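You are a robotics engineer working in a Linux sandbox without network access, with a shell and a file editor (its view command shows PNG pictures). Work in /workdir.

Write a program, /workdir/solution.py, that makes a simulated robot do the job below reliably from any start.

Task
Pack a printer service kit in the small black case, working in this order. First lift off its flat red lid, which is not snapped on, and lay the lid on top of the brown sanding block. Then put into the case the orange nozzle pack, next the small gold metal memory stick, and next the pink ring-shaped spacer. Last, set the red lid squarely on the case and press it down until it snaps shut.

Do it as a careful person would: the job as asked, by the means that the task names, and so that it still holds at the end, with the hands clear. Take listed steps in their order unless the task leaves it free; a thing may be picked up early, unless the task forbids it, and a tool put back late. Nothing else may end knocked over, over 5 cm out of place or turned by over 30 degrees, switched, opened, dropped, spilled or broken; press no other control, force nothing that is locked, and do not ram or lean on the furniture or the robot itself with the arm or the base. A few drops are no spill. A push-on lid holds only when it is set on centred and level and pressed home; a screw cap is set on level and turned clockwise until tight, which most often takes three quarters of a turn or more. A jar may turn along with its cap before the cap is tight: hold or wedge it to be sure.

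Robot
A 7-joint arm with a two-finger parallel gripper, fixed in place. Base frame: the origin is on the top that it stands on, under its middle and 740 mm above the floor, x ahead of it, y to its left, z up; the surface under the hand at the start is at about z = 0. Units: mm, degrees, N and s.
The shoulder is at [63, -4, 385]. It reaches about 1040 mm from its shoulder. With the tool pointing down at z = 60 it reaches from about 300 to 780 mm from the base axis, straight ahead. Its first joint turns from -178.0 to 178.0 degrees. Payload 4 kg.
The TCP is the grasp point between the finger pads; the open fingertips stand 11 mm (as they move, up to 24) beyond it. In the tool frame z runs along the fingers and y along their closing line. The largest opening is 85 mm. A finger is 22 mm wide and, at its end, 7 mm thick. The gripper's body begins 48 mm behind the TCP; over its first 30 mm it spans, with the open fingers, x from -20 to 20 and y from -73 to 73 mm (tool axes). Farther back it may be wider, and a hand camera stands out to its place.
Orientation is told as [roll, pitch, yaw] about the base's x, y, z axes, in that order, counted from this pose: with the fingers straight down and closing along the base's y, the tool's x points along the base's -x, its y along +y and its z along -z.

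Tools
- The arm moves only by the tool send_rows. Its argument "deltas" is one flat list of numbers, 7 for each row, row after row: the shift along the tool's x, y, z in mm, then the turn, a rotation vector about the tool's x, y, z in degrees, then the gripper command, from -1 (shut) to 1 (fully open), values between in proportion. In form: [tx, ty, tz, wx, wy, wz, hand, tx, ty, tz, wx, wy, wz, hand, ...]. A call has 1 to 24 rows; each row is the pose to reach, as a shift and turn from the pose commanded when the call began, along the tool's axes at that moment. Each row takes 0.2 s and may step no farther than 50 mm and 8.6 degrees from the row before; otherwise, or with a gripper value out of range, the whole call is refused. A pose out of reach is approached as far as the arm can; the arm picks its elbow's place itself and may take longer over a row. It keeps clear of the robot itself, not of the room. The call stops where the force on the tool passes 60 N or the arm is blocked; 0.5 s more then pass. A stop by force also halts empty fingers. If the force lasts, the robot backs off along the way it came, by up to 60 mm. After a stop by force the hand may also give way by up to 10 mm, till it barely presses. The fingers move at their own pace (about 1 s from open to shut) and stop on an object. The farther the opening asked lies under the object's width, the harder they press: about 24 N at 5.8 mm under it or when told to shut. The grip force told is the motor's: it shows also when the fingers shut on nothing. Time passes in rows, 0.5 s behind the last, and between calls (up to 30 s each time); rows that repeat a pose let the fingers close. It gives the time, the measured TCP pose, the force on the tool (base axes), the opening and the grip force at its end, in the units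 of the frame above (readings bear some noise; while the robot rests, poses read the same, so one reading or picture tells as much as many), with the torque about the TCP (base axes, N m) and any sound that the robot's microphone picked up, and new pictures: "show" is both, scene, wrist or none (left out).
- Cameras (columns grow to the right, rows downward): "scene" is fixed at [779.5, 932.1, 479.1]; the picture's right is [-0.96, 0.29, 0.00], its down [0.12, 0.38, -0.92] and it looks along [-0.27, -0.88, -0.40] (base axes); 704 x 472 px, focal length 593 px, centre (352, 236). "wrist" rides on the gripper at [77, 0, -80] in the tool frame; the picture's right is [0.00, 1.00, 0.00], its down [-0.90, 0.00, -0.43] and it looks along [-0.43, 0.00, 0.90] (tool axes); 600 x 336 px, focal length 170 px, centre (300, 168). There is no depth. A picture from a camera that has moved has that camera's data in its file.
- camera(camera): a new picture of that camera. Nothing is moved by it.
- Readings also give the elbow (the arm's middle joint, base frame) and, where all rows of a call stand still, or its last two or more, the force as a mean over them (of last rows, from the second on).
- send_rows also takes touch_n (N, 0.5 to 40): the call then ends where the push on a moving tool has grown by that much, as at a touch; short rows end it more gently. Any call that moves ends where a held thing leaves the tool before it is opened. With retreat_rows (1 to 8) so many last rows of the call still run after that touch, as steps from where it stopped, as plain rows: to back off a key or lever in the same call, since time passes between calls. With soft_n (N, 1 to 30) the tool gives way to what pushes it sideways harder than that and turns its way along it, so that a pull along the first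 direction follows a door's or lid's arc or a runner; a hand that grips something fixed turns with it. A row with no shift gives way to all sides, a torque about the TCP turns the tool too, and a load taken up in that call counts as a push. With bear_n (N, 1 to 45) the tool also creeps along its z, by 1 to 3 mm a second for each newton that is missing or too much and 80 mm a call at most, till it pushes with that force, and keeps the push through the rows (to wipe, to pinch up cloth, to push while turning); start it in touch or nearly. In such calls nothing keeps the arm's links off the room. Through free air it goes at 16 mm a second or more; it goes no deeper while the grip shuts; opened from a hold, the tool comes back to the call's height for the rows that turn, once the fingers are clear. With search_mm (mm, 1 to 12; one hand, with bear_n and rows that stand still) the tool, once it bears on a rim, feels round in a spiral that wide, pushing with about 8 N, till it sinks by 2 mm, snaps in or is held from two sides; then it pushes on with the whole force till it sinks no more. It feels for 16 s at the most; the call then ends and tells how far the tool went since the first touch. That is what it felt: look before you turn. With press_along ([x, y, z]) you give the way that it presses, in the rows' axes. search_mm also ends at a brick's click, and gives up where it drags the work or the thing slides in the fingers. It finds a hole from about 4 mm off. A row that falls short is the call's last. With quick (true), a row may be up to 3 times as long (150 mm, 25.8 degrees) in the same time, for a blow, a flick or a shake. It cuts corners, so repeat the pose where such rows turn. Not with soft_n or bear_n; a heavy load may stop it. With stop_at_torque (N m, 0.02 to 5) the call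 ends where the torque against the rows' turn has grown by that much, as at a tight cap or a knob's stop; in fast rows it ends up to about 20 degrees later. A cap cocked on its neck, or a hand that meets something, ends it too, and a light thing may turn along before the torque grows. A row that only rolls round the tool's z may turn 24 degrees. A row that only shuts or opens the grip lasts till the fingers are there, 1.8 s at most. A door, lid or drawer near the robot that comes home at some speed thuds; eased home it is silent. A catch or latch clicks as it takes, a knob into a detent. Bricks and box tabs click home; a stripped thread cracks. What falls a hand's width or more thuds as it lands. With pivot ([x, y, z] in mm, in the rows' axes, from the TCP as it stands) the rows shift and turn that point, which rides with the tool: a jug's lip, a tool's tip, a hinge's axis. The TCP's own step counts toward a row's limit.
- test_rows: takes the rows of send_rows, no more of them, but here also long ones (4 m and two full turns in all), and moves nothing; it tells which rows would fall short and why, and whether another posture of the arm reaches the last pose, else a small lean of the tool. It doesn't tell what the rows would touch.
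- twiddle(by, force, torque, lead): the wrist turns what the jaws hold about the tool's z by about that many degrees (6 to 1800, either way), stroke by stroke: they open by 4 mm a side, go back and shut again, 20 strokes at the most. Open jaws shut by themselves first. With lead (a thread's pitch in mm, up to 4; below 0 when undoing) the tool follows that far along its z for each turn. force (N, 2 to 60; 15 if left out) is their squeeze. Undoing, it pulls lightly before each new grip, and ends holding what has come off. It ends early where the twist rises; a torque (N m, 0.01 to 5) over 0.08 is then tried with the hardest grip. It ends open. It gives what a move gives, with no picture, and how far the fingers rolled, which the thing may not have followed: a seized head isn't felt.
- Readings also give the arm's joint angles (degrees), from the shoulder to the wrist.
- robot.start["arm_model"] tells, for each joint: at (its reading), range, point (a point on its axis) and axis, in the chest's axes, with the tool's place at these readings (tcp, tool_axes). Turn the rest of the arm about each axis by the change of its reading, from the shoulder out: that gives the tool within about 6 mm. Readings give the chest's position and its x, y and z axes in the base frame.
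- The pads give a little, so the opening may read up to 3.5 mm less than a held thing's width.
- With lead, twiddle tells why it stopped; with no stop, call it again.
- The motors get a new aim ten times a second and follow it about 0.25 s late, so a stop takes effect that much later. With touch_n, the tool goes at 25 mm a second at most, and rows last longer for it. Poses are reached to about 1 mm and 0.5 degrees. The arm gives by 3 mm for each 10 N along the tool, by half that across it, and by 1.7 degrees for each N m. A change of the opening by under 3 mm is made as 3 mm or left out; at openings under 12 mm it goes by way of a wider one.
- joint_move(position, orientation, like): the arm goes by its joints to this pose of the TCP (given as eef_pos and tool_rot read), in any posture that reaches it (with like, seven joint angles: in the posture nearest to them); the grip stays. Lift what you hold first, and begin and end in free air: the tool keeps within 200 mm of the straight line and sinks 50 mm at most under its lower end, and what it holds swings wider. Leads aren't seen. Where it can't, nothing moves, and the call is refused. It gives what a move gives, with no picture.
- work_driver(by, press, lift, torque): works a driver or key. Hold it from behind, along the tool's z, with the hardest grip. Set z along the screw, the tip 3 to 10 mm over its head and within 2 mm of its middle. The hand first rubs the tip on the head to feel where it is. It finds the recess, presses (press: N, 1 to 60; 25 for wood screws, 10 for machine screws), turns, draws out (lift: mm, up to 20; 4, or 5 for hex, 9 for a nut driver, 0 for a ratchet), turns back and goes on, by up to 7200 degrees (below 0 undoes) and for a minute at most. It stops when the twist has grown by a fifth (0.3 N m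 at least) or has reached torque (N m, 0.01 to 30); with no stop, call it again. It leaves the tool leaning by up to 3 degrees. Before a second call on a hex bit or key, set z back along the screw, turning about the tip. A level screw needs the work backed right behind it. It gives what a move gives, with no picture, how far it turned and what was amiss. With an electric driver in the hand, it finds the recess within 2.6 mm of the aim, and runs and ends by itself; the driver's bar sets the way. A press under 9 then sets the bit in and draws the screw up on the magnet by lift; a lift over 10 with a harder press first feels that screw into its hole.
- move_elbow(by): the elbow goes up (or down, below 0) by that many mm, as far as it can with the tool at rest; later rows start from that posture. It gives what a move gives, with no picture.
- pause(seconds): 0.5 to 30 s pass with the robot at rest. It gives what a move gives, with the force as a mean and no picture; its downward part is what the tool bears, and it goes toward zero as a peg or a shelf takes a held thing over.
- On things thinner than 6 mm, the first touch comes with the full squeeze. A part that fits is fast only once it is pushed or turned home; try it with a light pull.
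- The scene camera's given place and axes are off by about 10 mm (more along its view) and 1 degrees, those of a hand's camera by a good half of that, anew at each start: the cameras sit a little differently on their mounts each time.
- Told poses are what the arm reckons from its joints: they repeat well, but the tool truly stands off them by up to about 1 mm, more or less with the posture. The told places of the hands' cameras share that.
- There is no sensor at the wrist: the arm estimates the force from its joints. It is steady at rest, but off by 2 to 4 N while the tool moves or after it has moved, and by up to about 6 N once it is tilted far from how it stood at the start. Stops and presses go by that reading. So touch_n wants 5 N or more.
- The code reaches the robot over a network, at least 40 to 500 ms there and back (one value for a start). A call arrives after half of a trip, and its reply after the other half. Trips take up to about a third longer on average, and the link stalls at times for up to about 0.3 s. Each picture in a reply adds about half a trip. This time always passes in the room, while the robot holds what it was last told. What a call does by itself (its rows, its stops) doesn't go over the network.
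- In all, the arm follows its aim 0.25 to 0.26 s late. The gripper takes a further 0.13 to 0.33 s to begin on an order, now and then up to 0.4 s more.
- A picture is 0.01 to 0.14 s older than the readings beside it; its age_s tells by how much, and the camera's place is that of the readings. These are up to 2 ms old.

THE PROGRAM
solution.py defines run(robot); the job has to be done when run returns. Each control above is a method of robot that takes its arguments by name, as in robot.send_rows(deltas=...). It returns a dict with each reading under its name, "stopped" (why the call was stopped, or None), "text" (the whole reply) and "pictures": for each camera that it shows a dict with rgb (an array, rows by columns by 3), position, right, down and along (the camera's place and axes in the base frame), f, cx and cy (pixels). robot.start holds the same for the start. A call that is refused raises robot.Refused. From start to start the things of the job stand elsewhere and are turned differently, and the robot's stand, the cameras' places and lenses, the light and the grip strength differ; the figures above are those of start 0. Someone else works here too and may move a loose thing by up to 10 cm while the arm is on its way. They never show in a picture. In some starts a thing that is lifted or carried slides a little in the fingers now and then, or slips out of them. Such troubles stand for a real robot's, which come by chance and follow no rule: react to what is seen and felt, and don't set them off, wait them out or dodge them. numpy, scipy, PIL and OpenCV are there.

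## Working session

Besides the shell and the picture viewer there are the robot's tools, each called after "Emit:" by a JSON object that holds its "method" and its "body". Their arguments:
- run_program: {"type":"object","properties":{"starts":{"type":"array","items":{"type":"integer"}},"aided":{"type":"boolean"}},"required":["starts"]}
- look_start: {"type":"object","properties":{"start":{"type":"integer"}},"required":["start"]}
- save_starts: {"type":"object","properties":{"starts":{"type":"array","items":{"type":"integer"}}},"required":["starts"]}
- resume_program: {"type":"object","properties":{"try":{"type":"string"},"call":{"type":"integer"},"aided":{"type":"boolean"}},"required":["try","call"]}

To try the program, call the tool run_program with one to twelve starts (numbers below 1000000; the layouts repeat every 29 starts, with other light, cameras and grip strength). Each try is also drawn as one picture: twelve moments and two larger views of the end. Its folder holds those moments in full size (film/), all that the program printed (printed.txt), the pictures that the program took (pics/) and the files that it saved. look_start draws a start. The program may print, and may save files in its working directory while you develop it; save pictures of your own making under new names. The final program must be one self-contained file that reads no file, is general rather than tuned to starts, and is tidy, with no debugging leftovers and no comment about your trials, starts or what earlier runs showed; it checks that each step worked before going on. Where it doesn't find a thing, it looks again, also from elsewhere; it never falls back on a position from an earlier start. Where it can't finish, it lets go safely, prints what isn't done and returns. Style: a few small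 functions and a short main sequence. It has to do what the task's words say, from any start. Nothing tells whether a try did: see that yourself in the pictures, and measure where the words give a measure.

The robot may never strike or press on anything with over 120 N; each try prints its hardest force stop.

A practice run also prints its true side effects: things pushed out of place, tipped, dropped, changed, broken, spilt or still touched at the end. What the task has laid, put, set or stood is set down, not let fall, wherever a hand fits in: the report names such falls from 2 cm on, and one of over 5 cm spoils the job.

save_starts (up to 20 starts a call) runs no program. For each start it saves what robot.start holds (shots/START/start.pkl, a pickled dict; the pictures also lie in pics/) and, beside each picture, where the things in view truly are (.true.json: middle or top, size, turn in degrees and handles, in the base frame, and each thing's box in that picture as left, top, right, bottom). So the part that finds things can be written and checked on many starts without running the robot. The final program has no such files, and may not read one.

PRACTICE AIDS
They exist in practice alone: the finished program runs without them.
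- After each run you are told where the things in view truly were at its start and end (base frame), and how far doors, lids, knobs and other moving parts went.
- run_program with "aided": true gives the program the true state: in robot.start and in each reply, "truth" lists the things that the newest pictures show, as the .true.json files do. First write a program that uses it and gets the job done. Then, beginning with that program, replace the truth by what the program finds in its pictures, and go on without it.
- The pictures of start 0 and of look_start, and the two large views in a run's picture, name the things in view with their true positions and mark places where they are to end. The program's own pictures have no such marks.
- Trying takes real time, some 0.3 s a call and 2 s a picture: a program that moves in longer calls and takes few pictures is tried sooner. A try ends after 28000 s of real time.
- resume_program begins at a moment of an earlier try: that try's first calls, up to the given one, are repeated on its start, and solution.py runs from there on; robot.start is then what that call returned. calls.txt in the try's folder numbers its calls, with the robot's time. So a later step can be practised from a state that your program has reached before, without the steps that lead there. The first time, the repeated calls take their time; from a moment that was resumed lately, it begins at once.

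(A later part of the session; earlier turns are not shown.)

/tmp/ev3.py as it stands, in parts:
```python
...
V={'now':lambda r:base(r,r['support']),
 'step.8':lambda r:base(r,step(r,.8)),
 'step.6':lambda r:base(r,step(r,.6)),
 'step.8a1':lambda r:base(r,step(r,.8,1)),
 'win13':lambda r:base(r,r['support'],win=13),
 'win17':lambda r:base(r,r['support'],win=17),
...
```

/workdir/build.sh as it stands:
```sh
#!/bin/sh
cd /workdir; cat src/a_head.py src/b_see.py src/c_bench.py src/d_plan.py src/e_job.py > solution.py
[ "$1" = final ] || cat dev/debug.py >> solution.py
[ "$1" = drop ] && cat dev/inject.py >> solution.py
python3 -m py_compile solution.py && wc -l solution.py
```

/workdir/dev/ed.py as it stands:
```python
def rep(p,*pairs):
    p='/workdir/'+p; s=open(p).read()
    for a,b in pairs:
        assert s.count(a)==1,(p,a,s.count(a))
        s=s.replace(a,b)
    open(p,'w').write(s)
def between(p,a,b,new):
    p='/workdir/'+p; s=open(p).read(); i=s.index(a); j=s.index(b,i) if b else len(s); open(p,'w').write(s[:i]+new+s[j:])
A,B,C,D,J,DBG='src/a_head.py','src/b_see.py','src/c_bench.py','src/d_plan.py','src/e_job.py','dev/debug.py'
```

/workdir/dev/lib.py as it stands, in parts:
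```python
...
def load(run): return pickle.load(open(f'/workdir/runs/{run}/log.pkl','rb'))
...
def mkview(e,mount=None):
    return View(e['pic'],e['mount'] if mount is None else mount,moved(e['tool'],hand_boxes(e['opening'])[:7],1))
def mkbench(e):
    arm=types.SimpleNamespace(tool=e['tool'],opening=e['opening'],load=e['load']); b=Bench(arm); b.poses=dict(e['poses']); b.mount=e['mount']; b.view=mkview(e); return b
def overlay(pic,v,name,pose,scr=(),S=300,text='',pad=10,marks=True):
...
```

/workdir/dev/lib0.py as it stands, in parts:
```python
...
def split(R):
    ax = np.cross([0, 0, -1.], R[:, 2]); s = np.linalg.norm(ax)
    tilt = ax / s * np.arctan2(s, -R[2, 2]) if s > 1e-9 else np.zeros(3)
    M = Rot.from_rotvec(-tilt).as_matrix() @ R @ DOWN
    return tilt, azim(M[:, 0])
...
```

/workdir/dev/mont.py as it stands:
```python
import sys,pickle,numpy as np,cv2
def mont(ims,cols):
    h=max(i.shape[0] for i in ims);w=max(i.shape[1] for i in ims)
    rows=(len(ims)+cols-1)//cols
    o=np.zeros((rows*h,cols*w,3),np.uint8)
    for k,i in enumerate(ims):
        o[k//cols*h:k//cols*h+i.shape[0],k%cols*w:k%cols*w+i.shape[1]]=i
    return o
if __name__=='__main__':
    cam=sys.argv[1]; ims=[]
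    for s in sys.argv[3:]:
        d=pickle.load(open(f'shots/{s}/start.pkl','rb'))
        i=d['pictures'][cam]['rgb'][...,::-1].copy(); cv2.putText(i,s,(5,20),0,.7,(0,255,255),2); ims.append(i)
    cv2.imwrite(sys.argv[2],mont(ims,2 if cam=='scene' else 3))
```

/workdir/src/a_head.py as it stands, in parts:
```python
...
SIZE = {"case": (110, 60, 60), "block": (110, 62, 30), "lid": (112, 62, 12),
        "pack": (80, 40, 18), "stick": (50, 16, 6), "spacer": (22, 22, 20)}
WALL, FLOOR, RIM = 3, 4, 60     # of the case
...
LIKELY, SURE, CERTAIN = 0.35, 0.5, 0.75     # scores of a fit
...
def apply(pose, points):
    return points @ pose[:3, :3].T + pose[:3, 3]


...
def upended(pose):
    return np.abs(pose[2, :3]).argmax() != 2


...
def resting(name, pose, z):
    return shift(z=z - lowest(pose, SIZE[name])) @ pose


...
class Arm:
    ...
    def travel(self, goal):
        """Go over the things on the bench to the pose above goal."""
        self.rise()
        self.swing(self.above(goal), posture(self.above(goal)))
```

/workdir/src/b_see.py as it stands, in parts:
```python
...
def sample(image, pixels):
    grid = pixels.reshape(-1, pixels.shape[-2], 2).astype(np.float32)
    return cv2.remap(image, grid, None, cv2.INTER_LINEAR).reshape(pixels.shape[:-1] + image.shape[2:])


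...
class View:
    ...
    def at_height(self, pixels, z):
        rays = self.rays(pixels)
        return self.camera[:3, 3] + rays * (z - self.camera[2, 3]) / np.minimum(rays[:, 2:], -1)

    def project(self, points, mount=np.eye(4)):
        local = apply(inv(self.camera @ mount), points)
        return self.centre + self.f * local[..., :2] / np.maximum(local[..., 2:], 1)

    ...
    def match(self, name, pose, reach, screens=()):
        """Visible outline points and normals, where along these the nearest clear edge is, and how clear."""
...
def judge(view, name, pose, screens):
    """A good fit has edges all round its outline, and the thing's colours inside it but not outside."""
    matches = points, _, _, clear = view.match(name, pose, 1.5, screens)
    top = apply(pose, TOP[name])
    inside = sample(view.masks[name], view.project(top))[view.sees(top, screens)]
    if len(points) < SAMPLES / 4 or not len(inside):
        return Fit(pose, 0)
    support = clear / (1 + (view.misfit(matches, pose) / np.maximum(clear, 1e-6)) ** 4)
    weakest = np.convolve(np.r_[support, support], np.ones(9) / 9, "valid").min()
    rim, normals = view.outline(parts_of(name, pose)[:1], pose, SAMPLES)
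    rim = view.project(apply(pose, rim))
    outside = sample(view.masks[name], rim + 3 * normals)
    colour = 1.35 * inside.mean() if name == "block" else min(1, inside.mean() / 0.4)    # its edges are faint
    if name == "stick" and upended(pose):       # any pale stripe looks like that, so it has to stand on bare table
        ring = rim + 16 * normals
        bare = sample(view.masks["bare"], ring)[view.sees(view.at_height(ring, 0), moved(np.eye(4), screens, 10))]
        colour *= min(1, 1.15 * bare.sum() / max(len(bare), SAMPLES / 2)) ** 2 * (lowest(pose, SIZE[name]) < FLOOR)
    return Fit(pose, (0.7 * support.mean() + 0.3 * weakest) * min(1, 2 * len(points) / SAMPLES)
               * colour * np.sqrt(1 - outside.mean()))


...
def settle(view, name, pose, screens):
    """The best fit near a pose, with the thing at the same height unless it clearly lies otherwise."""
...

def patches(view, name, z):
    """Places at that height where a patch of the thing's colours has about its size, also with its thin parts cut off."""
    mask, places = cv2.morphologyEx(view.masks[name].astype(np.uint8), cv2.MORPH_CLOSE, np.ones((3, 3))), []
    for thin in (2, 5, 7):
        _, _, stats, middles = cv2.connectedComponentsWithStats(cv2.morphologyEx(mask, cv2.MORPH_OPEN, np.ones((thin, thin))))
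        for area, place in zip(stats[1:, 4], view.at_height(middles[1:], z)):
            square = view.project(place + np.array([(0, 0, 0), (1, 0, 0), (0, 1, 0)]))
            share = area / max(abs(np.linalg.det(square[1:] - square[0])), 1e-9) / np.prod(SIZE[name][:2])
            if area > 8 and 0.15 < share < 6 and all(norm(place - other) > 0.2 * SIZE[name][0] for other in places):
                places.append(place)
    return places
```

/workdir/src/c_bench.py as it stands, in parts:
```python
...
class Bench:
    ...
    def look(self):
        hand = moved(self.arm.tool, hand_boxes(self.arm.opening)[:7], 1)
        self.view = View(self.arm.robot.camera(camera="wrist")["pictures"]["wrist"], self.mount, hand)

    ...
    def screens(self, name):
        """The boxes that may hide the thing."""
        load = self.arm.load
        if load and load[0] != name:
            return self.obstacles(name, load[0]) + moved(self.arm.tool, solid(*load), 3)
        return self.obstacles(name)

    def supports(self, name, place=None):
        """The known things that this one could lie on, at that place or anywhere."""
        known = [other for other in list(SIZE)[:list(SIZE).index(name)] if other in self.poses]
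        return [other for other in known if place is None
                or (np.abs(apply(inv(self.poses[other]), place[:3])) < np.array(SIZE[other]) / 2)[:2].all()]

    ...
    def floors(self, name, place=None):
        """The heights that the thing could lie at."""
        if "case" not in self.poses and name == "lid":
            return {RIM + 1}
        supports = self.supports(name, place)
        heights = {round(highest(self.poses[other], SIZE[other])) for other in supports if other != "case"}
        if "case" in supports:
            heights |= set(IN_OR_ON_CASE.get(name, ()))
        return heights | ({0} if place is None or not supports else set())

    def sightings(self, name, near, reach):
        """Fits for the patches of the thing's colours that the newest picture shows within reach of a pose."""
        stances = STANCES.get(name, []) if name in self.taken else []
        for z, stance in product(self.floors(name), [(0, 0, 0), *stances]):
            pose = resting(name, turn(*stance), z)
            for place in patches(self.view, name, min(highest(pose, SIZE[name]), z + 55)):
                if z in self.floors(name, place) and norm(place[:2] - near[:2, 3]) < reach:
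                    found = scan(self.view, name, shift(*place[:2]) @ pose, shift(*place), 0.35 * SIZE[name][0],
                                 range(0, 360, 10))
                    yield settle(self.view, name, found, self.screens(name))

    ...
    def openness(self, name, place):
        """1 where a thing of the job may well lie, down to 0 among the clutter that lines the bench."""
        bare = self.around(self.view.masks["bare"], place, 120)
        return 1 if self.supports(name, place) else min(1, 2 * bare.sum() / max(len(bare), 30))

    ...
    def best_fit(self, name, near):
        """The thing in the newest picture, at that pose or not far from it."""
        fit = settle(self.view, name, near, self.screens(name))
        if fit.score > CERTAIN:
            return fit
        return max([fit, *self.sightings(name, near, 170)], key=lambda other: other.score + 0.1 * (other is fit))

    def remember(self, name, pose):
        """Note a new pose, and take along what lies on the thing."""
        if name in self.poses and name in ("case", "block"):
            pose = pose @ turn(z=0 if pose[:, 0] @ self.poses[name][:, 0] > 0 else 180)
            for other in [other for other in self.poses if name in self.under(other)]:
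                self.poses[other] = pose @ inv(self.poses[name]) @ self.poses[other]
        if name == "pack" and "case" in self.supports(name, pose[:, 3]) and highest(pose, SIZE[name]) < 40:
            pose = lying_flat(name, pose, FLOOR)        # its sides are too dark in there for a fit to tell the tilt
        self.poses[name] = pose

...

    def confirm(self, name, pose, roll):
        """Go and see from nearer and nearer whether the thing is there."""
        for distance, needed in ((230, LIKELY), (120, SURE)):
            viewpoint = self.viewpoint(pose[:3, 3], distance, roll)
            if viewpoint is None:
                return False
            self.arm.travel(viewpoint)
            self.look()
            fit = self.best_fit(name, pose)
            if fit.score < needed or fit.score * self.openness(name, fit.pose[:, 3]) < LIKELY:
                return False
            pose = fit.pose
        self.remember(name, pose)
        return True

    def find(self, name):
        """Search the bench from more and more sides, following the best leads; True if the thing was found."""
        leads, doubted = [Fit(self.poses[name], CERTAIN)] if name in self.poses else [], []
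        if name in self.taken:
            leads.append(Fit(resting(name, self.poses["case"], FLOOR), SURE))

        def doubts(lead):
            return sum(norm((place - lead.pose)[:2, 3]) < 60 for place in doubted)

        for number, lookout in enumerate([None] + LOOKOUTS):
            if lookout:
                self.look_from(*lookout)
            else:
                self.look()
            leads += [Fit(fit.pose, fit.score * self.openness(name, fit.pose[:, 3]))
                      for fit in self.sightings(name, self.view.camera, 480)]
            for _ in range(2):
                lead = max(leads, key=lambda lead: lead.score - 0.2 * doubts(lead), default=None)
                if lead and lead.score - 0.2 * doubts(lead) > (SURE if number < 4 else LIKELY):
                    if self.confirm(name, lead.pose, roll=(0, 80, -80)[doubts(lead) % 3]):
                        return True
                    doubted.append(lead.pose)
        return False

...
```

```bash
cd /workdir; cat >> /tmp/ev3.py <<'EOF'
print()
for name in ('block','stick','pack','spacer'):
    L=sorted([(V['step.8'](r),r) for r in R if r['name']==name and r['true'] and r['d']<330],key=lambda x:x[0])[:10]
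    for s,r in L: print(name,r['run'],r['k'],round(r['d']),'off',round(r['off']),round(s,2),'was',round(r['score'],2),'n',r['n'],'in',round(r['inside'],2),'out',round(r['outside'],2),'sup',round(r['support'].mean(),2),'open',round(r['open'],2))
L=sorted([(V['step.8'](r),r) for r in R if r['name']=='pack' and not r['true'] and r['d']<330],key=lambda x:-x[0])[:10]
for s,r in L: print('F',r['run'],r['k'],round(r['d']),round(s,2),'was',round(r['score'],2),'open',round(r['open'],2),r['pose'][:3,3].round())
EOF
python3 /tmp/ev3.py | tail -51
```

```text
block 032_start38 9 325 off 88 0.47 was 0.44 n 60 in 0.76 out 0.07 sup 0.62 open 1
block 032_start38 8 325 off 88 0.49 was 0.45 n 60 in 0.78 out 0.1 sup 0.62 open 1
block 023_start55 12 222 off 13 0.51 was 0.49 n 60 in 0.95 out 0.18 sup 0.6 open 1
block 027_start104 11 320 off 39 0.51 was 0.32 n 60 in 0.46 out 0.0 sup 0.66 open 1
block 023_start55 6 295 off 156 0.51 was 0.51 n 55 in 0.98 out 0.1 sup 0.58 open 1
block 024_start26 12 218 off 15 0.53 was 0.51 n 60 in 0.99 out 0.16 sup 0.59 open 1
block 029_start125 9 327 off 84 0.54 was 0.5 n 60 in 0.89 out 0.09 sup 0.62 open 1
block 024_start26 11 218 off 15 0.54 was 0.52 n 60 in 0.99 out 0.15 sup 0.6 open 1
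block 023_start55 11 222 off 13 0.55 was 0.53 n 60 in 0.97 out 0.16 sup 0.63 open 1
block 029_start125 8 327 off 84 0.55 was 0.5 n 60 in 0.88 out 0.06 sup 0.61 open 1
stick 020_start21 8 295 off 56 0.34 was 0.31 n 56 in 0.47 out 0.0 sup 0.44 open 1
stick 036_start50 9 289 off 56 0.35 was 0.31 n 60 in 0.54 out 0.0 sup 0.45 open 1
stick 036_start50 8 289 off 56 0.35 was 0.32 n 60 in 0.52 out 0.0 sup 0.45 open 1
stick 020_start21 9 295 off 56 0.37 was 0.32 n 56 in 0.5 out 0.0 sup 0.44 open 1
stick 020_start21 27 291 off 55 0.47 was 0.36 n 58 in 0.63 out 0.0 sup 0.5 open 1
stick 025_start8 18 316 off 35 0.53 was 0.53 n 60 in 1.0 out 0.4 sup 0.79 open 1
stick 027_start104 21 218 off 23 0.56 was 0.55 n 60 in 0.94 out 0.4 sup 0.8 open 1
stick 026_start95 18 314 off 36 0.57 was 0.55 n 60 in 0.9 out 0.37 sup 0.8 open 1
stick 025_start8 37 323 off 118 0.59 was 0.57 n 60 in 0.88 out 0.38 sup 0.83 open 1
stick 030_start37 18 325 off 33 0.6 was 0.59 n 60 in 1.0 out 0.33 sup 0.83 open 1
pack 031_start31 10 228 off 92 0.49 was 0.43 n 60 in 0.8 out 0.06 sup 0.63 open 1
pack 031_start31 9 228 off 92 0.5 was 0.43 n 60 in 0.84 out 0.05 sup 0.62 open 1
pack 030_start39 17 314 off 125 0.5 was 0.5 n 60 in 0.29 out 0.0 sup 0.85 open 1
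pack 027_start126 20 319 off 123 0.54 was 0.48 n 60 in 0.53 out 0.0 sup 0.61 open 1
pack 023_start60 4 274 off 102 0.55 was 0.51 n 60 in 0.76 out 0.0 sup 0.67 open 1
pack 030_start39 20 329 off 118 0.55 was 0.53 n 60 in 0.41 out 0.0 sup 0.63 open 1
pack 036_start49 6 277 off 132 0.56 was 0.51 n 60 in 0.67 out 0.0 sup 0.63 open 1
pack 026_start97 20 319 off 124 0.57 was 0.53 n 60 in 0.64 out 0.0 sup 0.69 open 1
pack 031_start31 26 272 off 175 0.58 was 0.51 n 60 in 0.87 out 0.08 sup 0.67 open 1
pack 036_start49 14 317 off 34 0.61 was 0.53 n 60 in 0.88 out 0.0 sup 0.68 open 1
spacer 031_start30 63 187 off 20 0.28 was 0.22 n 60 in 0.78 out 0.24 sup 0.32 open 1
spacer 027_start104 21 216 off 108 0.36 was 0.36 n 60 in 0.15 out 0.0 sup 0.98 open 1
spacer 028_start118 37 194 off 11 0.44 was 0.38 n 60 in 1.0 out 0.0 sup 0.54 open 1
spacer 036_start50 12 316 off 236 0.55 was 0.54 n 60 in 1.0 out 0.0 sup 0.77 open 1
spacer 036_start50 11 316 off 236 0.56 was 0.54 n 60 in 1.0 out 0.0 sup 0.78 open 1
spacer 025_start8 26 227 off 267 0.67 was 0.67 n 50 in 1.0 out 0.0 sup 0.77 open 1
spacer 025_start10 3 295 off 60 0.68 was 0.68 n 60 in 0.99 out 0.0 sup 0.83 open 1
spacer 023_start41 22 218 off 251 0.71 was 0.71 n 60 in 1.0 out 0.0 sup 0.82 open 1
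spacer 023_start41 23 218 off 250 0.73 was 0.73 n 60 in 1.0 out 0.0 sup 0.84 open 1
spacer 029_start121 51 201 off 9 0.77 was 0.76 n 60 in 1.0 out 0.0 sup 0.89 open 1
F 024_start9 15 293 0.82 was 0.8 open 0.69 [749. 145.   9.]
F 025_start13 16 329 0.73 was 0.65 open 0.81 [744. 143.   9.]
F 023_start69 15 328 0.63 was 0.5 open 1 [754.  93.   9.]
F 029_start127 15 324 0.63 was 0.63 open 0.91 [751.  94.   9.]
F 036_start40 14 326 0.58 was 0.58 open 1 [752.  93.   9.]
F 023_start72 14 315 0.58 was 0.48 open 0.74 [758. 194.   9.]
F 029_start121 16 329 0.55 was 0.54 open 0.57 [748. 197.   9.]
F 034_start202 11 186 0.54 was 0.45 open 1 [541.  73.  39.]
F 034_start202 11 184 0.53 was 0.43 open 1 [536.  85.  39.]
F 023_start44 12 195 0.52 was 0.47 open 1 [544. 128.  39.]
```

```bash
cd /workdir; cat > /tmp/ov.py <<'EOF'
import sys; sys.path.insert(0,'/workdir/dev')
from lib import *
ims=[]
for run,k,name in [('023_start55',12,'block'),('024_start26',12,'block'),('032_start38',9,'block'),('027_start104',11,'block'),('027_start104',21,'stick'),('020_start21',8,'stick'),('027_start104',21,'spacer'),('028_start118',37,'spacer')]:
    for kk,e,items in pickle.load(open(f'/tmp/set/{run}.pkl','rb')):
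        if kk==k:
            it=[i for i in items if i['name']==name and i.get('true')][0]; v=mkview(e)
            ims.append(overlay(e['pic'],v,name,it['pose'],it['screens'],S=340,text=f'{run} {k}',pad=20))
cv2.imwrite('/tmp/o.png',np.vstack([np.hstack(ims[:4]),np.hstack(ims[4:])]))
EOF
python3 /tmp/ov.py
```

```text
(no output)
```

View /tmp/o.png

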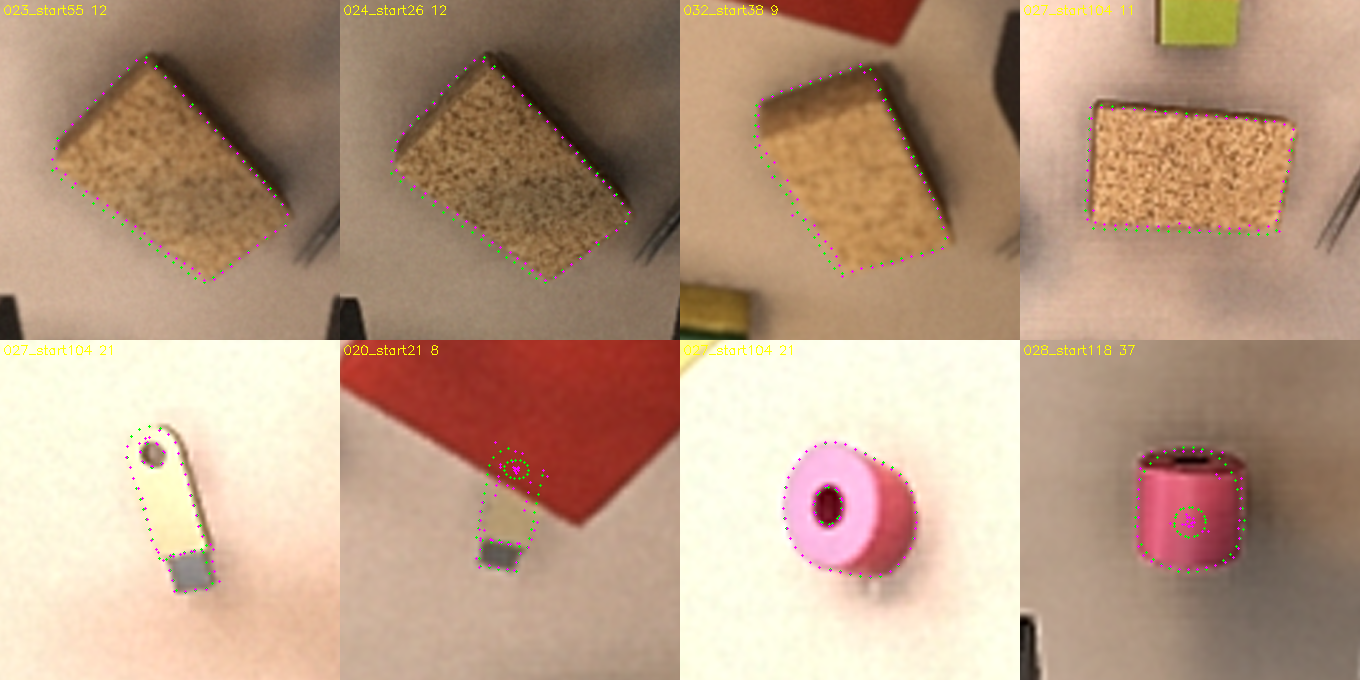

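```bash
cd /workdir; python3 - <<'EOF'
import sys; sys.path.insert(0,'/workdir/dev')
from lib import *
for run in ('036_start40','032_start38'):
    L=load(run); n=next(k for k,e in enumerate(L) if e['load'])
    print(run,n,L[n]['load'][0])
    for k in (8,n-4,n-3,n-2,n-1): print(k,{a:p[:3,3].round().tolist() for a,p in L[k]['poses'].items() if a in('lid','case','block')})
EOF
grep -v '^[0-9]* #' runs/032_start38/events.txt | sed -n 40,75p
```

```text
036_start40 29 lid
8 {'lid': [407.0, 157.0, 67.0], 'case': [407.0, 157.0, 30.0]}
25 {'case': [407.0, 157.0, 30.0], 'block': [534.0, 17.0, 15.0]}
26 {'case': [407.0, 157.0, 30.0], 'block': [534.0, 17.0, 15.0]}
27 {'case': [407.0, 157.0, 30.0], 'block': [534.0, 17.0, 15.0]}
28 {'case': [407.0, 157.0, 30.0], 'block': [532.0, 16.0, 15.0], 'lid': [521.0, 121.0, 6.0]}
032_start38 30 lid
8 {'lid': [577.0, 195.0, 67.0]}
26 {'case': [575.0, 199.0, 30.0], 'block': [424.0, 97.0, 15.0]}
27 {'case': [575.0, 199.0, 30.0], 'block': [424.0, 97.0, 15.0]}
28 {'case': [575.0, 199.0, 30.0], 'block': [424.0, 97.0, 15.0]}
29 {'case': [575.0, 199.0, 30.0], 'block': [424.0, 97.0, 15.0], 'lid': [399.0, 177.0, 3.0]}
pic 21 wrist
pic 22 wrist
pic 23 wrist
90 fit spacer 0.85 [-0.6, 0.0, 0.0] moved 1
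pic 24 wrist
92 fit spacer 0.66 [0.4, -0.1, 0.0] moved 1
92 confirm spacer [569. 285.  10.] True pic 24
92 grip lid (np.int64(62), np.int64(82), 0.0, array([575., 199.,  81.]), 0)
pic 25 wrist
99 fit lid 0.76 [0.4, 0.9, 0.0] moved 1
99 grip lid (np.int64(62), np.int64(82), 0.0, array([575., 200.,  81.]), 0)
112 DROP lid [402. 177.  91.]
113 heard thud
114 RETRY the lid slipped out
pic 26 wrist
pic 27 wrist
121 fit lid 0.9 [-0.5, 0.5, 0.0] moved 1
pic 28 wrist
124 fit lid 0.97 [-0.9, 0.1, -3.3] moved 3
124 confirm lid [401. 177.   6.] True pic 28
124 grip lid (np.int64(62), np.int64(70), 2.6, array([414., 198.,  18.]), 17)
pic 29 wrist
128 fit lid 0.88 [-0.1, -0.8, -3.3] moved 1
128 grip lid (np.int64(62), np.int64(70), 2.6, array([415., 197.,  18.]), 17)
pic 30 wrist
143 load lid [-18.4  -0.2  22.4] [1.0, 1.4, 0.0]
143 fit block 0.75 [0.6, 0.7, 0.0] moved 1
pic 31 wrist
144 load lid [-17.3   0.3  23.9] [1.6, 1.2, 0.2]
144 fit block 0.88 [1.2, 0.7, 0.0] moved 1
pic 32 wrist
154 fit lid 0.98 [1.6, 0.8, 0.0] moved 1
154 grip pack (40, 60, 0.7, array([689., 384.,  27.]), 34)
pic 33 wrist
165 fit pack 0.87 [0.1, -0.6, 0.0] moved 0
165 grip pack (40, 60, 0.7, array([689., 384.,  27.]), 34)
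```

```bash
cd /workdir; cat runs/0[2-9]*/printed.txt | grep -oE "(the [a-z]+ has moved|fingers missed the [a-z]+|doesn't stay put|met something beside the [a-z]+|[a-z]+ slipped out|didn't come to rest|isn't in its place|can't be [a-z ]+)" | sort | uniq -c | sort -rn; python3 - <<'EOF'
import sys; sys.path.insert(0,'/workdir/dev')
from lib import *
from collections import Counter
C=Counter(); N=0
for f in sorted(glob.glob('/workdir/runs/0[2-9]*/log.pkl')):
    run=f.split('/')[-2]; L=load(run)
    if not L or 'poses' not in L[0]: continue
    N+=1
    for name in ('case','block'):
        P=np.array([e['poses'][name][:2,3] for e in L if name in e['poses']])
        if len(P) and norm(P-P[0],axis=1).max()>15: C[name]+=1; print(run,name,round(norm(P-P[0],axis=1).max()))
print(N,C)
EOF
```

```text
     99 pack slipped out
     52 lid slipped out
     42 stick slipped out
     33 spacer slipped out
     22 didn't come to rest
     20 fingers missed the pack
     16 the pack has moved
     16 met something beside the pack
     13 can't be found
     12 fingers missed the stick
      8 the stick has moved
      8 the spacer has moved
      6 can't be set down as it is held
      5 fingers missed the spacer
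      4 doesn't stay put
      1 isn't in its place
025_start8 case 51
026_start95 case 29
030_start30 block 168
031_start31 case 26
123 Counter({'case': 3, 'block': 1})
```

```bash
cd /workdir; cp -r src old/src_038; python3 - <<'EOF'
import sys; sys.path.insert(0,'dev')
from ed import *
rep(B,('''    matches = points, _, _, clear = view.match(name, pose, 1.5, screens)
''','''    matches = points, across, _, clear = view.match(name, pose, 1.5, screens)
'''),('''    weakest = np.convolve''','''    if name in ("block", "stick"):              # their edges are faint, so where their colour ends counts as well
        within, beyond = (sample(view.masks[name], view.project(apply(pose, points)) + k * across) for k in (-2, 2))
        support = np.maximum(support, 0.7 * within * (1 - beyond))
    weakest = np.convolve'''),
('''    colour = 1.35 * inside.mean() if name == "block" else min(1, inside.mean() / 0.4)    # its edges are faint
''','''    colour = 1.45 * inside.mean() if name == "block" else min(1, inside.mean() / 0.4)    # its colour alone tells much
'''))
between(B,'def patches(',None,'''def patches(view, name, z):
    """Places at that height where a patch of the thing's colours has about its size, or has once it is trimmed."""
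    mask, places = cv2.morphologyEx(view.masks[name].astype(np.uint8), cv2.MORPH_CLOSE, np.ones((3, 3))), []
    for thin in (2, 5, 7):
        trimmed = cv2.morphologyEx(mask, cv2.MORPH_OPEN, np.ones((thin, thin)))
        _, _, stats, middles = cv2.connectedComponentsWithStats(trimmed)
        for area, place in zip(stats[1:, 4], view.at_height(middles[1:], z)):
            square = view.project(place + np.array([(0, 0, 0), (1, 0, 0), (0, 1, 0)]))
            share = area / max(abs(np.linalg.det(square[1:] - square[0])), 1e-9) / np.prod(SIZE[name][:2])
            if area > 8 and 0.15 < share < 6 and all(norm(place - other) > 0.2 * SIZE[name][0] for other in places):
                places.append(place)
    return places
''')
rep(C,('''        if "case" not in self.poses and name == "lid":
            return {RIM + 1}
''','''        if name not in self.taken:
            return {RIM + 1 if name == "lid" else 0}
'''),('''if name in self.taken else []
        for z, stance''','''if name in self.taken or self.arm.dropped else []
        for z, stance'''),
('''        if name == "pack" and "case" in self.supports(name, pose[:, 3]) and''','''        if name == "lid" and name not in self.taken and "case" in self.poses:
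            self.poses["case"] = resting("case", pose, 0)
        if name == "pack" and "case" in self.supports(name, pose[:, 3]) and'''))
between(C,'    def confirm(','    def find(','''    def confirm(self, name, pose, roll):
        """Go and see whether the thing is there, from afar and then from near by, from more sides if in doubt."""
        for distance, more_roll in ((230, 0), (120, 0), (170, -80 if roll > 0 else 80)):
            viewpoint = self.viewpoint(pose[:3, 3], distance, roll + more_roll)
            if viewpoint is None:
                break
            self.arm.travel(viewpoint)
            self.look()
            fit = self.best_fit(name, pose)
            if fit.score * self.openness(name, fit.pose[:, 3]) < LIKELY:
                break
            pose = fit.pose
            if distance < 230 and fit.score > SURE:
                self.remember(name, pose)
                return True
        return False

''')
rep('dev/lib.py',("load=e['load']); b=Bench","load=e['load'],dropped=set()); b=Bench"))
EOF
python3 - <<'EOF'
import sys; sys.path.insert(0,'/workdir/dev')
from lib import *
import re
for f in sorted(glob.glob('/workdir/runs/0[2-9]*/log.pkl')):
    run=f.split('/')[-2]; L=load(run)
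    if not L or 'poses' not in L[0]: continue
    ks=[k for k,e in enumerate(L) if 'stick' in e['poses'] and upended(e['poses']['stick'])]
    if ks: print(run,ks,L[ks[0]]['poses']['stick'][:3,3].round())
EOF
```

```text
023_start63 [40, 41, 42, 43, 44, 45, 46, 47, 48] [372. 247.  12.]
023_start72 [37, 38, 39, 40] [408. 219.  68.]
036_start40 [57, 58, 59, 60, 61, 62] [500. 173.   8.]
```

```bash
cd /workdir; cat > /tmp/edge.py <<'EOF'
import sys; sys.path.insert(0,'/workdir/dev')
from lib import *
ims=[]
for run,ks in (('036_start40',(55,56,57,58,60)),('023_start63',(38,39,40,41))):
    L=load(run); p=next(e['poses']['stick'] for e in L if 'stick' in e['poses'] and upended(e['poses']['stick']))
    for k in ks:
        b=mkbench(L[k]); b.taken={'stick'}; b.poses.pop('stick',None)
        if L[k]['load']: continue
        fits=sorted(b.sightings('stick',p,60),key=lambda f:-f.score)
        print(run,k,round(norm((b.view.camera-p)[:3,3])),[(round(f.score,2),bool(upended(f.pose)),round(norm((f.pose-p)[:3,3]))) for f in fits[:5]])
        if fits: ims.append(overlay(L[k]['pic'],b.view,'stick',fits[0].pose,S=260,text=f'{run} {k}',pad=20))
cv2.imwrite('/tmp/o.png',np.hstack(ims[:6]))
EOF
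python3 /tmp/edge.py
```

```text
036_start40 55 318 [(np.float64(0.82), True, 2), (np.float64(0.33), False, 8)]
036_start40 56 212 [(np.float64(0.76), True, 0), (np.float64(0.38), False, 12)]
036_start40 57 346 [(np.float64(0.68), True, 4), (np.float64(0.39), False, 7)]
036_start40 58 202 [(np.float64(0.82), True, 2), (np.float64(0.45), False, 6)]
036_start40 60 179 [(np.float64(0.59), False, 5), (np.float64(0.44), True, 10)]
023_start63 38 319 [(np.float64(0.32), False, 13), (0, False, 10), (np.float64(0.0), True, 6), (np.float64(0.0), True, 20)]
023_start63 39 212 [(np.float64(0.3), False, 13), (0, False, 11), (np.float64(0.0), True, 18), (np.float64(0.0), True, 21)]
023_start63 40 410 []
```

```bash
cd /workdir; ./build.sh; awk 'length>120{print FILENAME": "FNR}' src/*.py
```

```text
1202 solution.py
```

Emit:
{"method": "run_program", "body": {"starts": [211,216,113,102,55,104]}}

```text
start 211: the program ran to its end; ended at 334 s after 179 calls; force stops 0; side effects: none; picture: runs/039_start211/film.png
truly, at the start (base frame, mm): fuse case lid middle [247.0, -525.0, 67.0], turned -171.0 degrees; sanding block middle [65.0, -272.0, 15.0], turned -63.0 degrees; nozzle pack middle [391.0, -628.0, 9.0], turned -49.0 degrees; fuse case middle [248.0, -525.0, 30.0], turned -171.0 degrees; metal memory stick middle [504.0, -494.0, 3.0], turned -143.0 degrees; pink printed spacer middle [348.0, -307.0, 10.0], turned 31.0 degrees; sponge middle [200.0, -250.0, 16.0]
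truly, at the end (base frame, mm): fuse case lid middle [249.0, -527.0, 67.0], turned -171.0 degrees; sanding block middle [65.0, -272.0, 15.0], turned -63.0 degrees; fuse case middle [249.0, -527.0, 30.0], turned -171.0 degrees; stuck first layer middle [190.0, -750.0, 9.0], turned 90.0 degrees; spare build plate middle [190.0, -750.0, 3.0], turned 90.0 degrees; pink printed cube middle [12.0, -588.0, 13.0], turned 26.0 degrees; steel tweezers middle [20.0, -434.0, 4.0], turned 76.0 degrees; tweezer leaf middle [14.0, -437.0, 4.0], turned to -0.0 degrees (shut 0.0, open 4.0); sponge middle [200.0, -250.0, 16.0]; green printed cube middle [35.0, -710.0, 13.0], turned 127.0 degrees; ruler middle [85.0, -750.0, 2.0], turned 90.0 degrees; grey printed bracket middle [-52.0, -490.0, 18.0], turned -122.0 degrees; blue printed hook middle [-23.0, -651.0, 8.0], turned 164.0 degrees; blue printed gear middle [-50.0, -585.0, 10.0], turned -11.0 degrees; white printed spacer middle [-66.0, -698.0, 10.0], turned -48.0 degrees; cross screwdriver middle [-120.0, -480.0, 15.0], turned 92.0 degrees
truly, parts that move: tweezer leaf turns from 0 (shut) to 4 (open) degrees: -0 at the start, -0 to -0 on the way, -0 at the end; sliding caliper jaw slides from 0 (shut) to 150 (open) mm: 21 at the start, 21 to 21 on the way, 21 at the end
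66 confirm stick [ 503. -494.    3.] False pic 19
71 confirm stick [ 503. -494.    3.] False pic 20
102 confirm stick [ -75. -698.    3.] False pic 25
161 RETRY the fingers missed the pack
Trying again: the fingers missed the pack.
176 RETRY the pack has moved
Trying again: the pack has moved.
end 334 snapped True cpu 40

start 216: the program ran to its end; ended at 296 s after 151 calls; force stops 0; side effects: none; picture: runs/039_start216/film.png
truly, at the start (base frame, mm): fuse case lid middle [398.0, 232.0, 67.0], turned -61.0 degrees; sanding block middle [432.0, 93.0, 15.0], turned -139.0 degrees; nozzle pack middle [731.0, 426.0, 9.0], turned 152.0 degrees; fuse case middle [397.0, 232.0, 30.0], turned -61.0 degrees; metal memory stick middle [252.0, 233.0, 3.0], turned -23.0 degrees; pink printed spacer middle [573.0, 331.0, 10.0], turned -132.0 degrees; sponge middle [250.0, 150.0, 16.0]; steel tweezers middle [434.0, -30.0, 4.0], turned 166.0 degrees; stuck first layer middle [750.0, 140.0, 9.0], turned 180.0 degrees; tweezer leaf middle [437.0, -36.0, 4.0], turned to -0.0 degrees (shut 0.0, open 4.0); spare build plate middle [750.0, 140.0, 3.0], turned 180.0 degrees; pink printed cube middle [588.0, -38.0, 13.0], turned 116.0 degrees
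truly, at the end (base frame, mm): fuse case lid middle [400.0, 232.0, 67.0], turned -61.0 degrees; sanding block middle [432.0, 93.0, 15.0], turned -139.0 degrees; fuse case middle [400.0, 232.0, 30.0], turned -61.0 degrees; sponge middle [250.0, 150.0, 16.0]; tweezer leaf middle [437.0, -36.0, 4.0], turned to -0.0 degrees (shut 0.0, open 4.0); steel tweezers middle [434.0, -30.0, 4.0], turned 166.0 degrees; pink printed cube middle [588.0, -38.0, 13.0], turned 116.0 degrees; grey printed bracket middle [490.0, -102.0, 18.0], turned -32.0 degrees; stuck first layer middle [750.0, 140.0, 9.0], turned 180.0 degrees; spare build plate middle [750.0, 140.0, 3.0], turned 180.0 degrees; wire brush middle [300.0, -118.0, 20.0], turned -179.0 degrees; blue printed gear middle [585.0, -100.0, 10.0], turned 79.0 degrees; green printed cube middle [710.0, -15.0, 13.0], turned -143.0 degrees; blue printed hook middle [651.0, -73.0, 8.0], turned -106.0 degrees; ruler middle [750.0, 35.0, 2.0], turned 180.0 degrees; cross screwdriver middle [480.0, -170.0, 15.0], turned -178.0 degrees
truly, parts that move: tweezer leaf turns from 0 (shut) to 4 (open) degrees: -0 at the start, -0 to -0 on the way, -0 at the end
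end 296 snapped True cpu 26

start 113: the program ran to its end; ended at 317 s after 162 calls; force stops 0; side effects: none; picture: runs/039_start113/film.png
truly, at the start (base frame, mm): fuse case lid middle [552.0, 217.0, 67.0], turned -88.0 degrees; sanding block middle [437.0, 77.0, 15.0], turned -127.0 degrees; nozzle pack middle [722.0, 429.0, 9.0], turned 46.0 degrees; fuse case middle [552.0, 217.0, 30.0], turned -88.0 degrees; metal memory stick middle [194.0, 469.0, 3.0], turned 119.0 degrees; pink printed spacer middle [364.0, 220.0, 10.0], turned -166.0 degrees; sponge middle [250.0, 150.0, 16.0]; tweezer leaf middle [437.0, -36.0, 4.0], turned to -0.0 degrees (shut 0.0, open 4.0); steel tweezers middle [434.0, -30.0, 4.0], turned 166.0 degrees; pink printed cube middle [588.0, -38.0, 13.0], turned 116.0 degrees; grey printed bracket middle [490.0, -102.0, 18.0], turned -32.0 degrees; wire brush middle [300.0, -118.0, 20.0], turned -179.0 degrees; blue printed gear middle [585.0, -100.0, 10.0], turned 79.0 degrees
truly, at the end (base frame, mm): fuse case lid middle [555.0, 217.0, 67.0], turned -87.0 degrees; sanding block middle [437.0, 77.0, 15.0], turned -127.0 degrees; fuse case middle [554.0, 218.0, 30.0], turned -88.0 degrees; stuck first layer middle [750.0, 140.0, 9.0], turned 180.0 degrees; spare build plate middle [750.0, 140.0, 3.0], turned 180.0 degrees; pink printed cube middle [588.0, -38.0, 13.0], turned 116.0 degrees; ruler middle [750.0, 35.0, 2.0], turned 180.0 degrees; steel tweezers middle [434.0, -30.0, 4.0], turned 166.0 degrees; green printed cube middle [710.0, -15.0, 13.0], turned -143.0 degrees; tweezer leaf middle [437.0, -36.0, 4.0], turned to -0.0 degrees (shut 0.0, open 4.0); sponge middle [250.0, 150.0,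 16.0]; blue printed hook middle [651.0, -73.0, 8.0], turned -106.0 degrees; blue printed gear middle [585.0, -100.0, 10.0], turned 79.0 degrees; grey printed bracket middle [490.0, -102.0, 18.0], turned -32.0 degrees; orange printed gear middle [765.0, -50.0, 10.0], turned 180.0 degrees; orange printed star middle [818.0, -19.0, 6.0], turned 153.0 degrees
truly, parts that move: tweezer leaf turns from 0 (shut) to 4 (open) degrees: -0 at the start, -0 to -0 on the way, -0 at the end
end 317 snapped True cpu 27

start 102: the program ran to its end; ended at 275 s after 142 calls; force stops 0; side effects: none; picture: runs/039_start102/film.png
truly, at the start (base frame, mm): fuse case lid middle [449.0, 281.0, 67.0], turned 180.0 degrees; sanding block middle [528.0, 112.0, 15.0], turned -10.0 degrees; nozzle pack middle [447.0, 370.0, 9.0], turned -131.0 degrees; fuse case middle [449.0, 281.0, 30.0], turned -180.0 degrees; metal memory stick middle [345.0, 182.0, 3.0], turned -56.0 degrees; pink printed spacer middle [237.0, 388.0, 10.0], turned -34.0 degrees; sponge middle [250.0, 150.0, 16.0]
truly, at the end (base frame, mm): fuse case lid middle [448.0, 282.0, 67.0], turned 180.0 degrees; sanding block middle [528.0, 112.0, 15.0], turned -10.0 degrees; fuse case middle [448.0, 282.0, 30.0], turned 180.0 degrees; sponge middle [250.0, 150.0, 16.0]; steel tweezers middle [434.0, -30.0, 4.0], turned 166.0 degrees; tweezer leaf middle [437.0, -36.0, 4.0], turned to -0.0 degrees (shut 0.0, open 4.0); spare build plate middle [750.0, 140.0, 3.0], turned 180.0 degrees; pink printed cube middle [588.0, -38.0, 13.0], turned 116.0 degrees; grey printed bracket middle [490.0, -102.0, 18.0], turned -32.0 degrees; ruler middle [750.0, 35.0, 2.0], turned 180.0 degrees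; green printed cube middle [710.0, -15.0, 13.0], turned -143.0 degrees; blue printed gear middle [585.0, -100.0, 10.0], turned 79.0 degrees; blue printed hook middle [651.0, -73.0, 8.0], turned -106.0 degrees
truly, parts that move: tweezer leaf turns from 0 (shut) to 4 (open) degrees: -0 at the start, -0 to -0 on the way, -0 at the end
end 274 snapped True cpu 22

start 55: the program ran to its end; ended at 322 s after 150 calls; force stops 0; side effects: none; picture: runs/039_start55/film.png
truly, at the start (base frame, mm): fuse case lid middle [552.0, 217.0, 67.0], turned -88.0 degrees; sanding block middle [437.0, 77.0, 15.0], turned -127.0 degrees; nozzle pack middle [722.0, 429.0, 9.0], turned 46.0 degrees; fuse case middle [552.0, 217.0, 30.0], turned -88.0 degrees; metal memory stick middle [194.0, 469.0, 3.0], turned 119.0 degrees; pink printed spacer middle [364.0, 220.0, 10.0], turned -166.0 degrees
truly, at the end (base frame, mm): fuse case lid middle [555.0, 217.0, 66.0], turned -88.0 degrees; sanding block middle [437.0, 77.0, 15.0], turned -127.0 degrees; fuse case middle [555.0, 217.0, 30.0], turned -88.0 degrees; stuck first layer middle [750.0, 140.0, 9.0], turned 180.0 degrees; spare build plate middle [750.0, 140.0, 3.0], turned 180.0 degrees; pink printed cube middle [588.0, -38.0, 13.0], turned 116.0 degrees; ruler middle [750.0, 35.0, 2.0], turned 180.0 degrees; steel tweezers middle [434.0, -30.0, 4.0], turned 166.0 degrees; green printed cube middle [710.0, -15.0, 13.0], turned -143.0 degrees; tweezer leaf middle [437.0, -36.0, 4.0], turned to -0.0 degrees (shut 0.0, open 4.0); sponge middle [250.0, 150.0, 16.0]; blue printed hook middle [651.0, -73.0, 8.0], turned -106.0 degrees; blue printed gear middle [585.0, -100.0, 10.0],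 turned 79.0 degrees; grey printed bracket middle [490.0, -102.0, 18.0], turned -32.0 degrees; orange printed gear middle [765.0, -50.0, 10.0], turned 180.0 degrees; orange printed star middle [818.0, -19.0, 6.0], turned 153.0 degrees
truly, parts that move: tweezer leaf turns from 0 (shut) to 4 (open) degrees: -0 at the start, -0 to -0 on the way, -0 at the end
end 321 snapped True cpu 24

start 104: the program ran to its end; ended at 252 s after 140 calls; force stops 0; side effects: none; picture: runs/039_start104/film.png
truly, at the start (base frame, mm): fuse case lid middle [378.0, 235.0, 67.0], turned 43.0 degrees; sanding block middle [415.0, 87.0, 15.0], turned 95.0 degrees; nozzle pack middle [517.0, 104.0, 9.0], turned -169.0 degrees; fuse case middle [378.0, 235.0, 30.0], turned 43.0 degrees; metal memory stick middle [140.0, 326.0, 3.0], turned -94.0 degrees; pink printed spacer middle [152.0, 425.0, 10.0], turned 105.0 degrees; sponge middle [250.0, 150.0, 16.0]
truly, at the end (base frame, mm): fuse case lid middle [377.0, 235.0, 66.0], turned 43.0 degrees; sanding block middle [415.0, 87.0, 15.0], turned 95.0 degrees; fuse case middle [377.0, 235.0, 30.0], turned 43.0 degrees; sponge middle [250.0, 150.0, 16.0]; tweezer leaf middle [437.0, -36.0, 4.0], turned to -0.0 degrees (shut 0.0, open 4.0); steel tweezers middle [434.0, -30.0, 4.0], turned 166.0 degrees; pink printed cube middle [588.0, -38.0, 13.0], turned 116.0 degrees; grey printed bracket middle [490.0, -102.0, 18.0], turned -32.0 degrees; wire brush middle [300.0, -118.0, 20.0], turned -179.0 degrees; spare build plate middle [750.0, 140.0, 3.0], turned 180.0 degrees; blue printed gear middle [585.0, -100.0, 10.0], turned 79.0 degrees; microfibre cloth middle [23.0, 55.0, 3.0], its own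 corners [[174.0, 222.0, 3.0], [-142.0, 205.0, 4.0], [-128.0, -111.0, 3.0], [190.0, -96.0, 5.0]], 100% lying open; green printed cube middle [710.0, -15.0, 13.0], turned -143.0 degrees
truly, parts that move: tweezer leaf turns from 0 (shut) to 4 (open) degrees: -0 at the start, -0 to -0 on the way, -0 at the end
end 252 snapped True cpu 22
```

```bash
cd /workdir; grep -v '^[0-9]* #' runs/039_start211/events.txt | sed -n '/pic 13 /,/grip lid/p'; python3 - <<'EOF'
import sys; sys.path.insert(0,'/workdir/dev')
from lib import *
L=load('039_start211'); p=next(e['poses']['stick'] for e in L if 'stick' in e['poses'])
ims=[]
for k in range(17,31):
    b=mkbench(L[k]); v=b.view; px=v.project(p[None,:3,3])[0]
    if not(0<px[0]<600 and 0<px[1]<336): continue
    f=settle(v,'stick',p,b.screens('stick')); print(k,round(norm((v.camera-p)[:3,3])),px.round(),round(f.score,2),round(b.openness('stick',p[:,3]),2))
    if k in (19,20,28,29):
        im=L[k]['pic']['rgb'][...,::-1].copy(); cv2.circle(im,tuple(px.astype(int)),25,(0,255,0),1)
        ims.append(np.hstack([im,np.dstack([v.masks['bare']*200,v.masks['stick']*255,v.masks['stick']*255]).astype(np.uint8)]))
cv2.imwrite('/tmp/o.png',np.vstack(ims[:3]))
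EOF
```

```text
pic 13 wrist
pic 14 wrist
pic 15 wrist
59 fit pack 0.8 [392.0, -629.0, 9.0] moved 2
pic 16 wrist
61 fit pack 0.82 [392.0, -628.0, 9.0] moved 1
61 confirm pack [ 393. -627.    9.] True pic 16
pic 17 wrist
pic 18 wrist
64 fit stick 0.63 [505.0, -495.0, 3.0] moved 2
pic 19 wrist
66 fit stick 0.29 [505.0, -495.0, 3.0] moved 0
66 confirm stick [ 503. -494.    3.] False pic 19
pic 20 wrist
71 fit stick 0.22 [505.0, -495.0, 3.0] moved 2
71 confirm stick [ 503. -494.    3.] False pic 20
pic 21 wrist
pic 22 wrist
pic 23 wrist
pic 24 wrist
pic 25 wrist
102 fit stick 0.05 [-80.0, -702.0, 3.0] moved 6
102 confirm stick [ -75. -698.    3.] False pic 25
pic 26 wrist
107 fit stick 0.61 [505.0, -495.0, 3.0] moved 2
pic 27 wrist
110 fit stick 0.74 [504.0, -495.0, 3.0] moved 1
110 confirm stick [ 503. -494.    3.] True pic 27
pic 28 wrist
pic 29 wrist
115 fit spacer 0.98 [349.0, -308.0, 10.0] moved 3
pic 30 wrist
117 fit spacer 0.96 [349.0, -307.0, 10.0] moved 0
117 confirm spacer [ 346. -309.   10.] True pic 30
117 grip lid (np.int64(62), np.int64(82), 0.6, array([ 251., -525.,   83.]), 16)
17 293 [183. 191.] 0.78 1
18 320 [300. 132.] 0.62 1
19 215 [300. 156.] 0.29 1
20 321 [300. 133.] 0.23 1
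21 449 [185.  94.] 0.41 1
23 418 [406. 161.] 0.77 1
24 429 [186. 200.] 0.73 1
26 321 [298. 133.] 0.61 1
27 215 [300. 154.] 0.74 1
28 215 [300. 154.] 0.73 1
```

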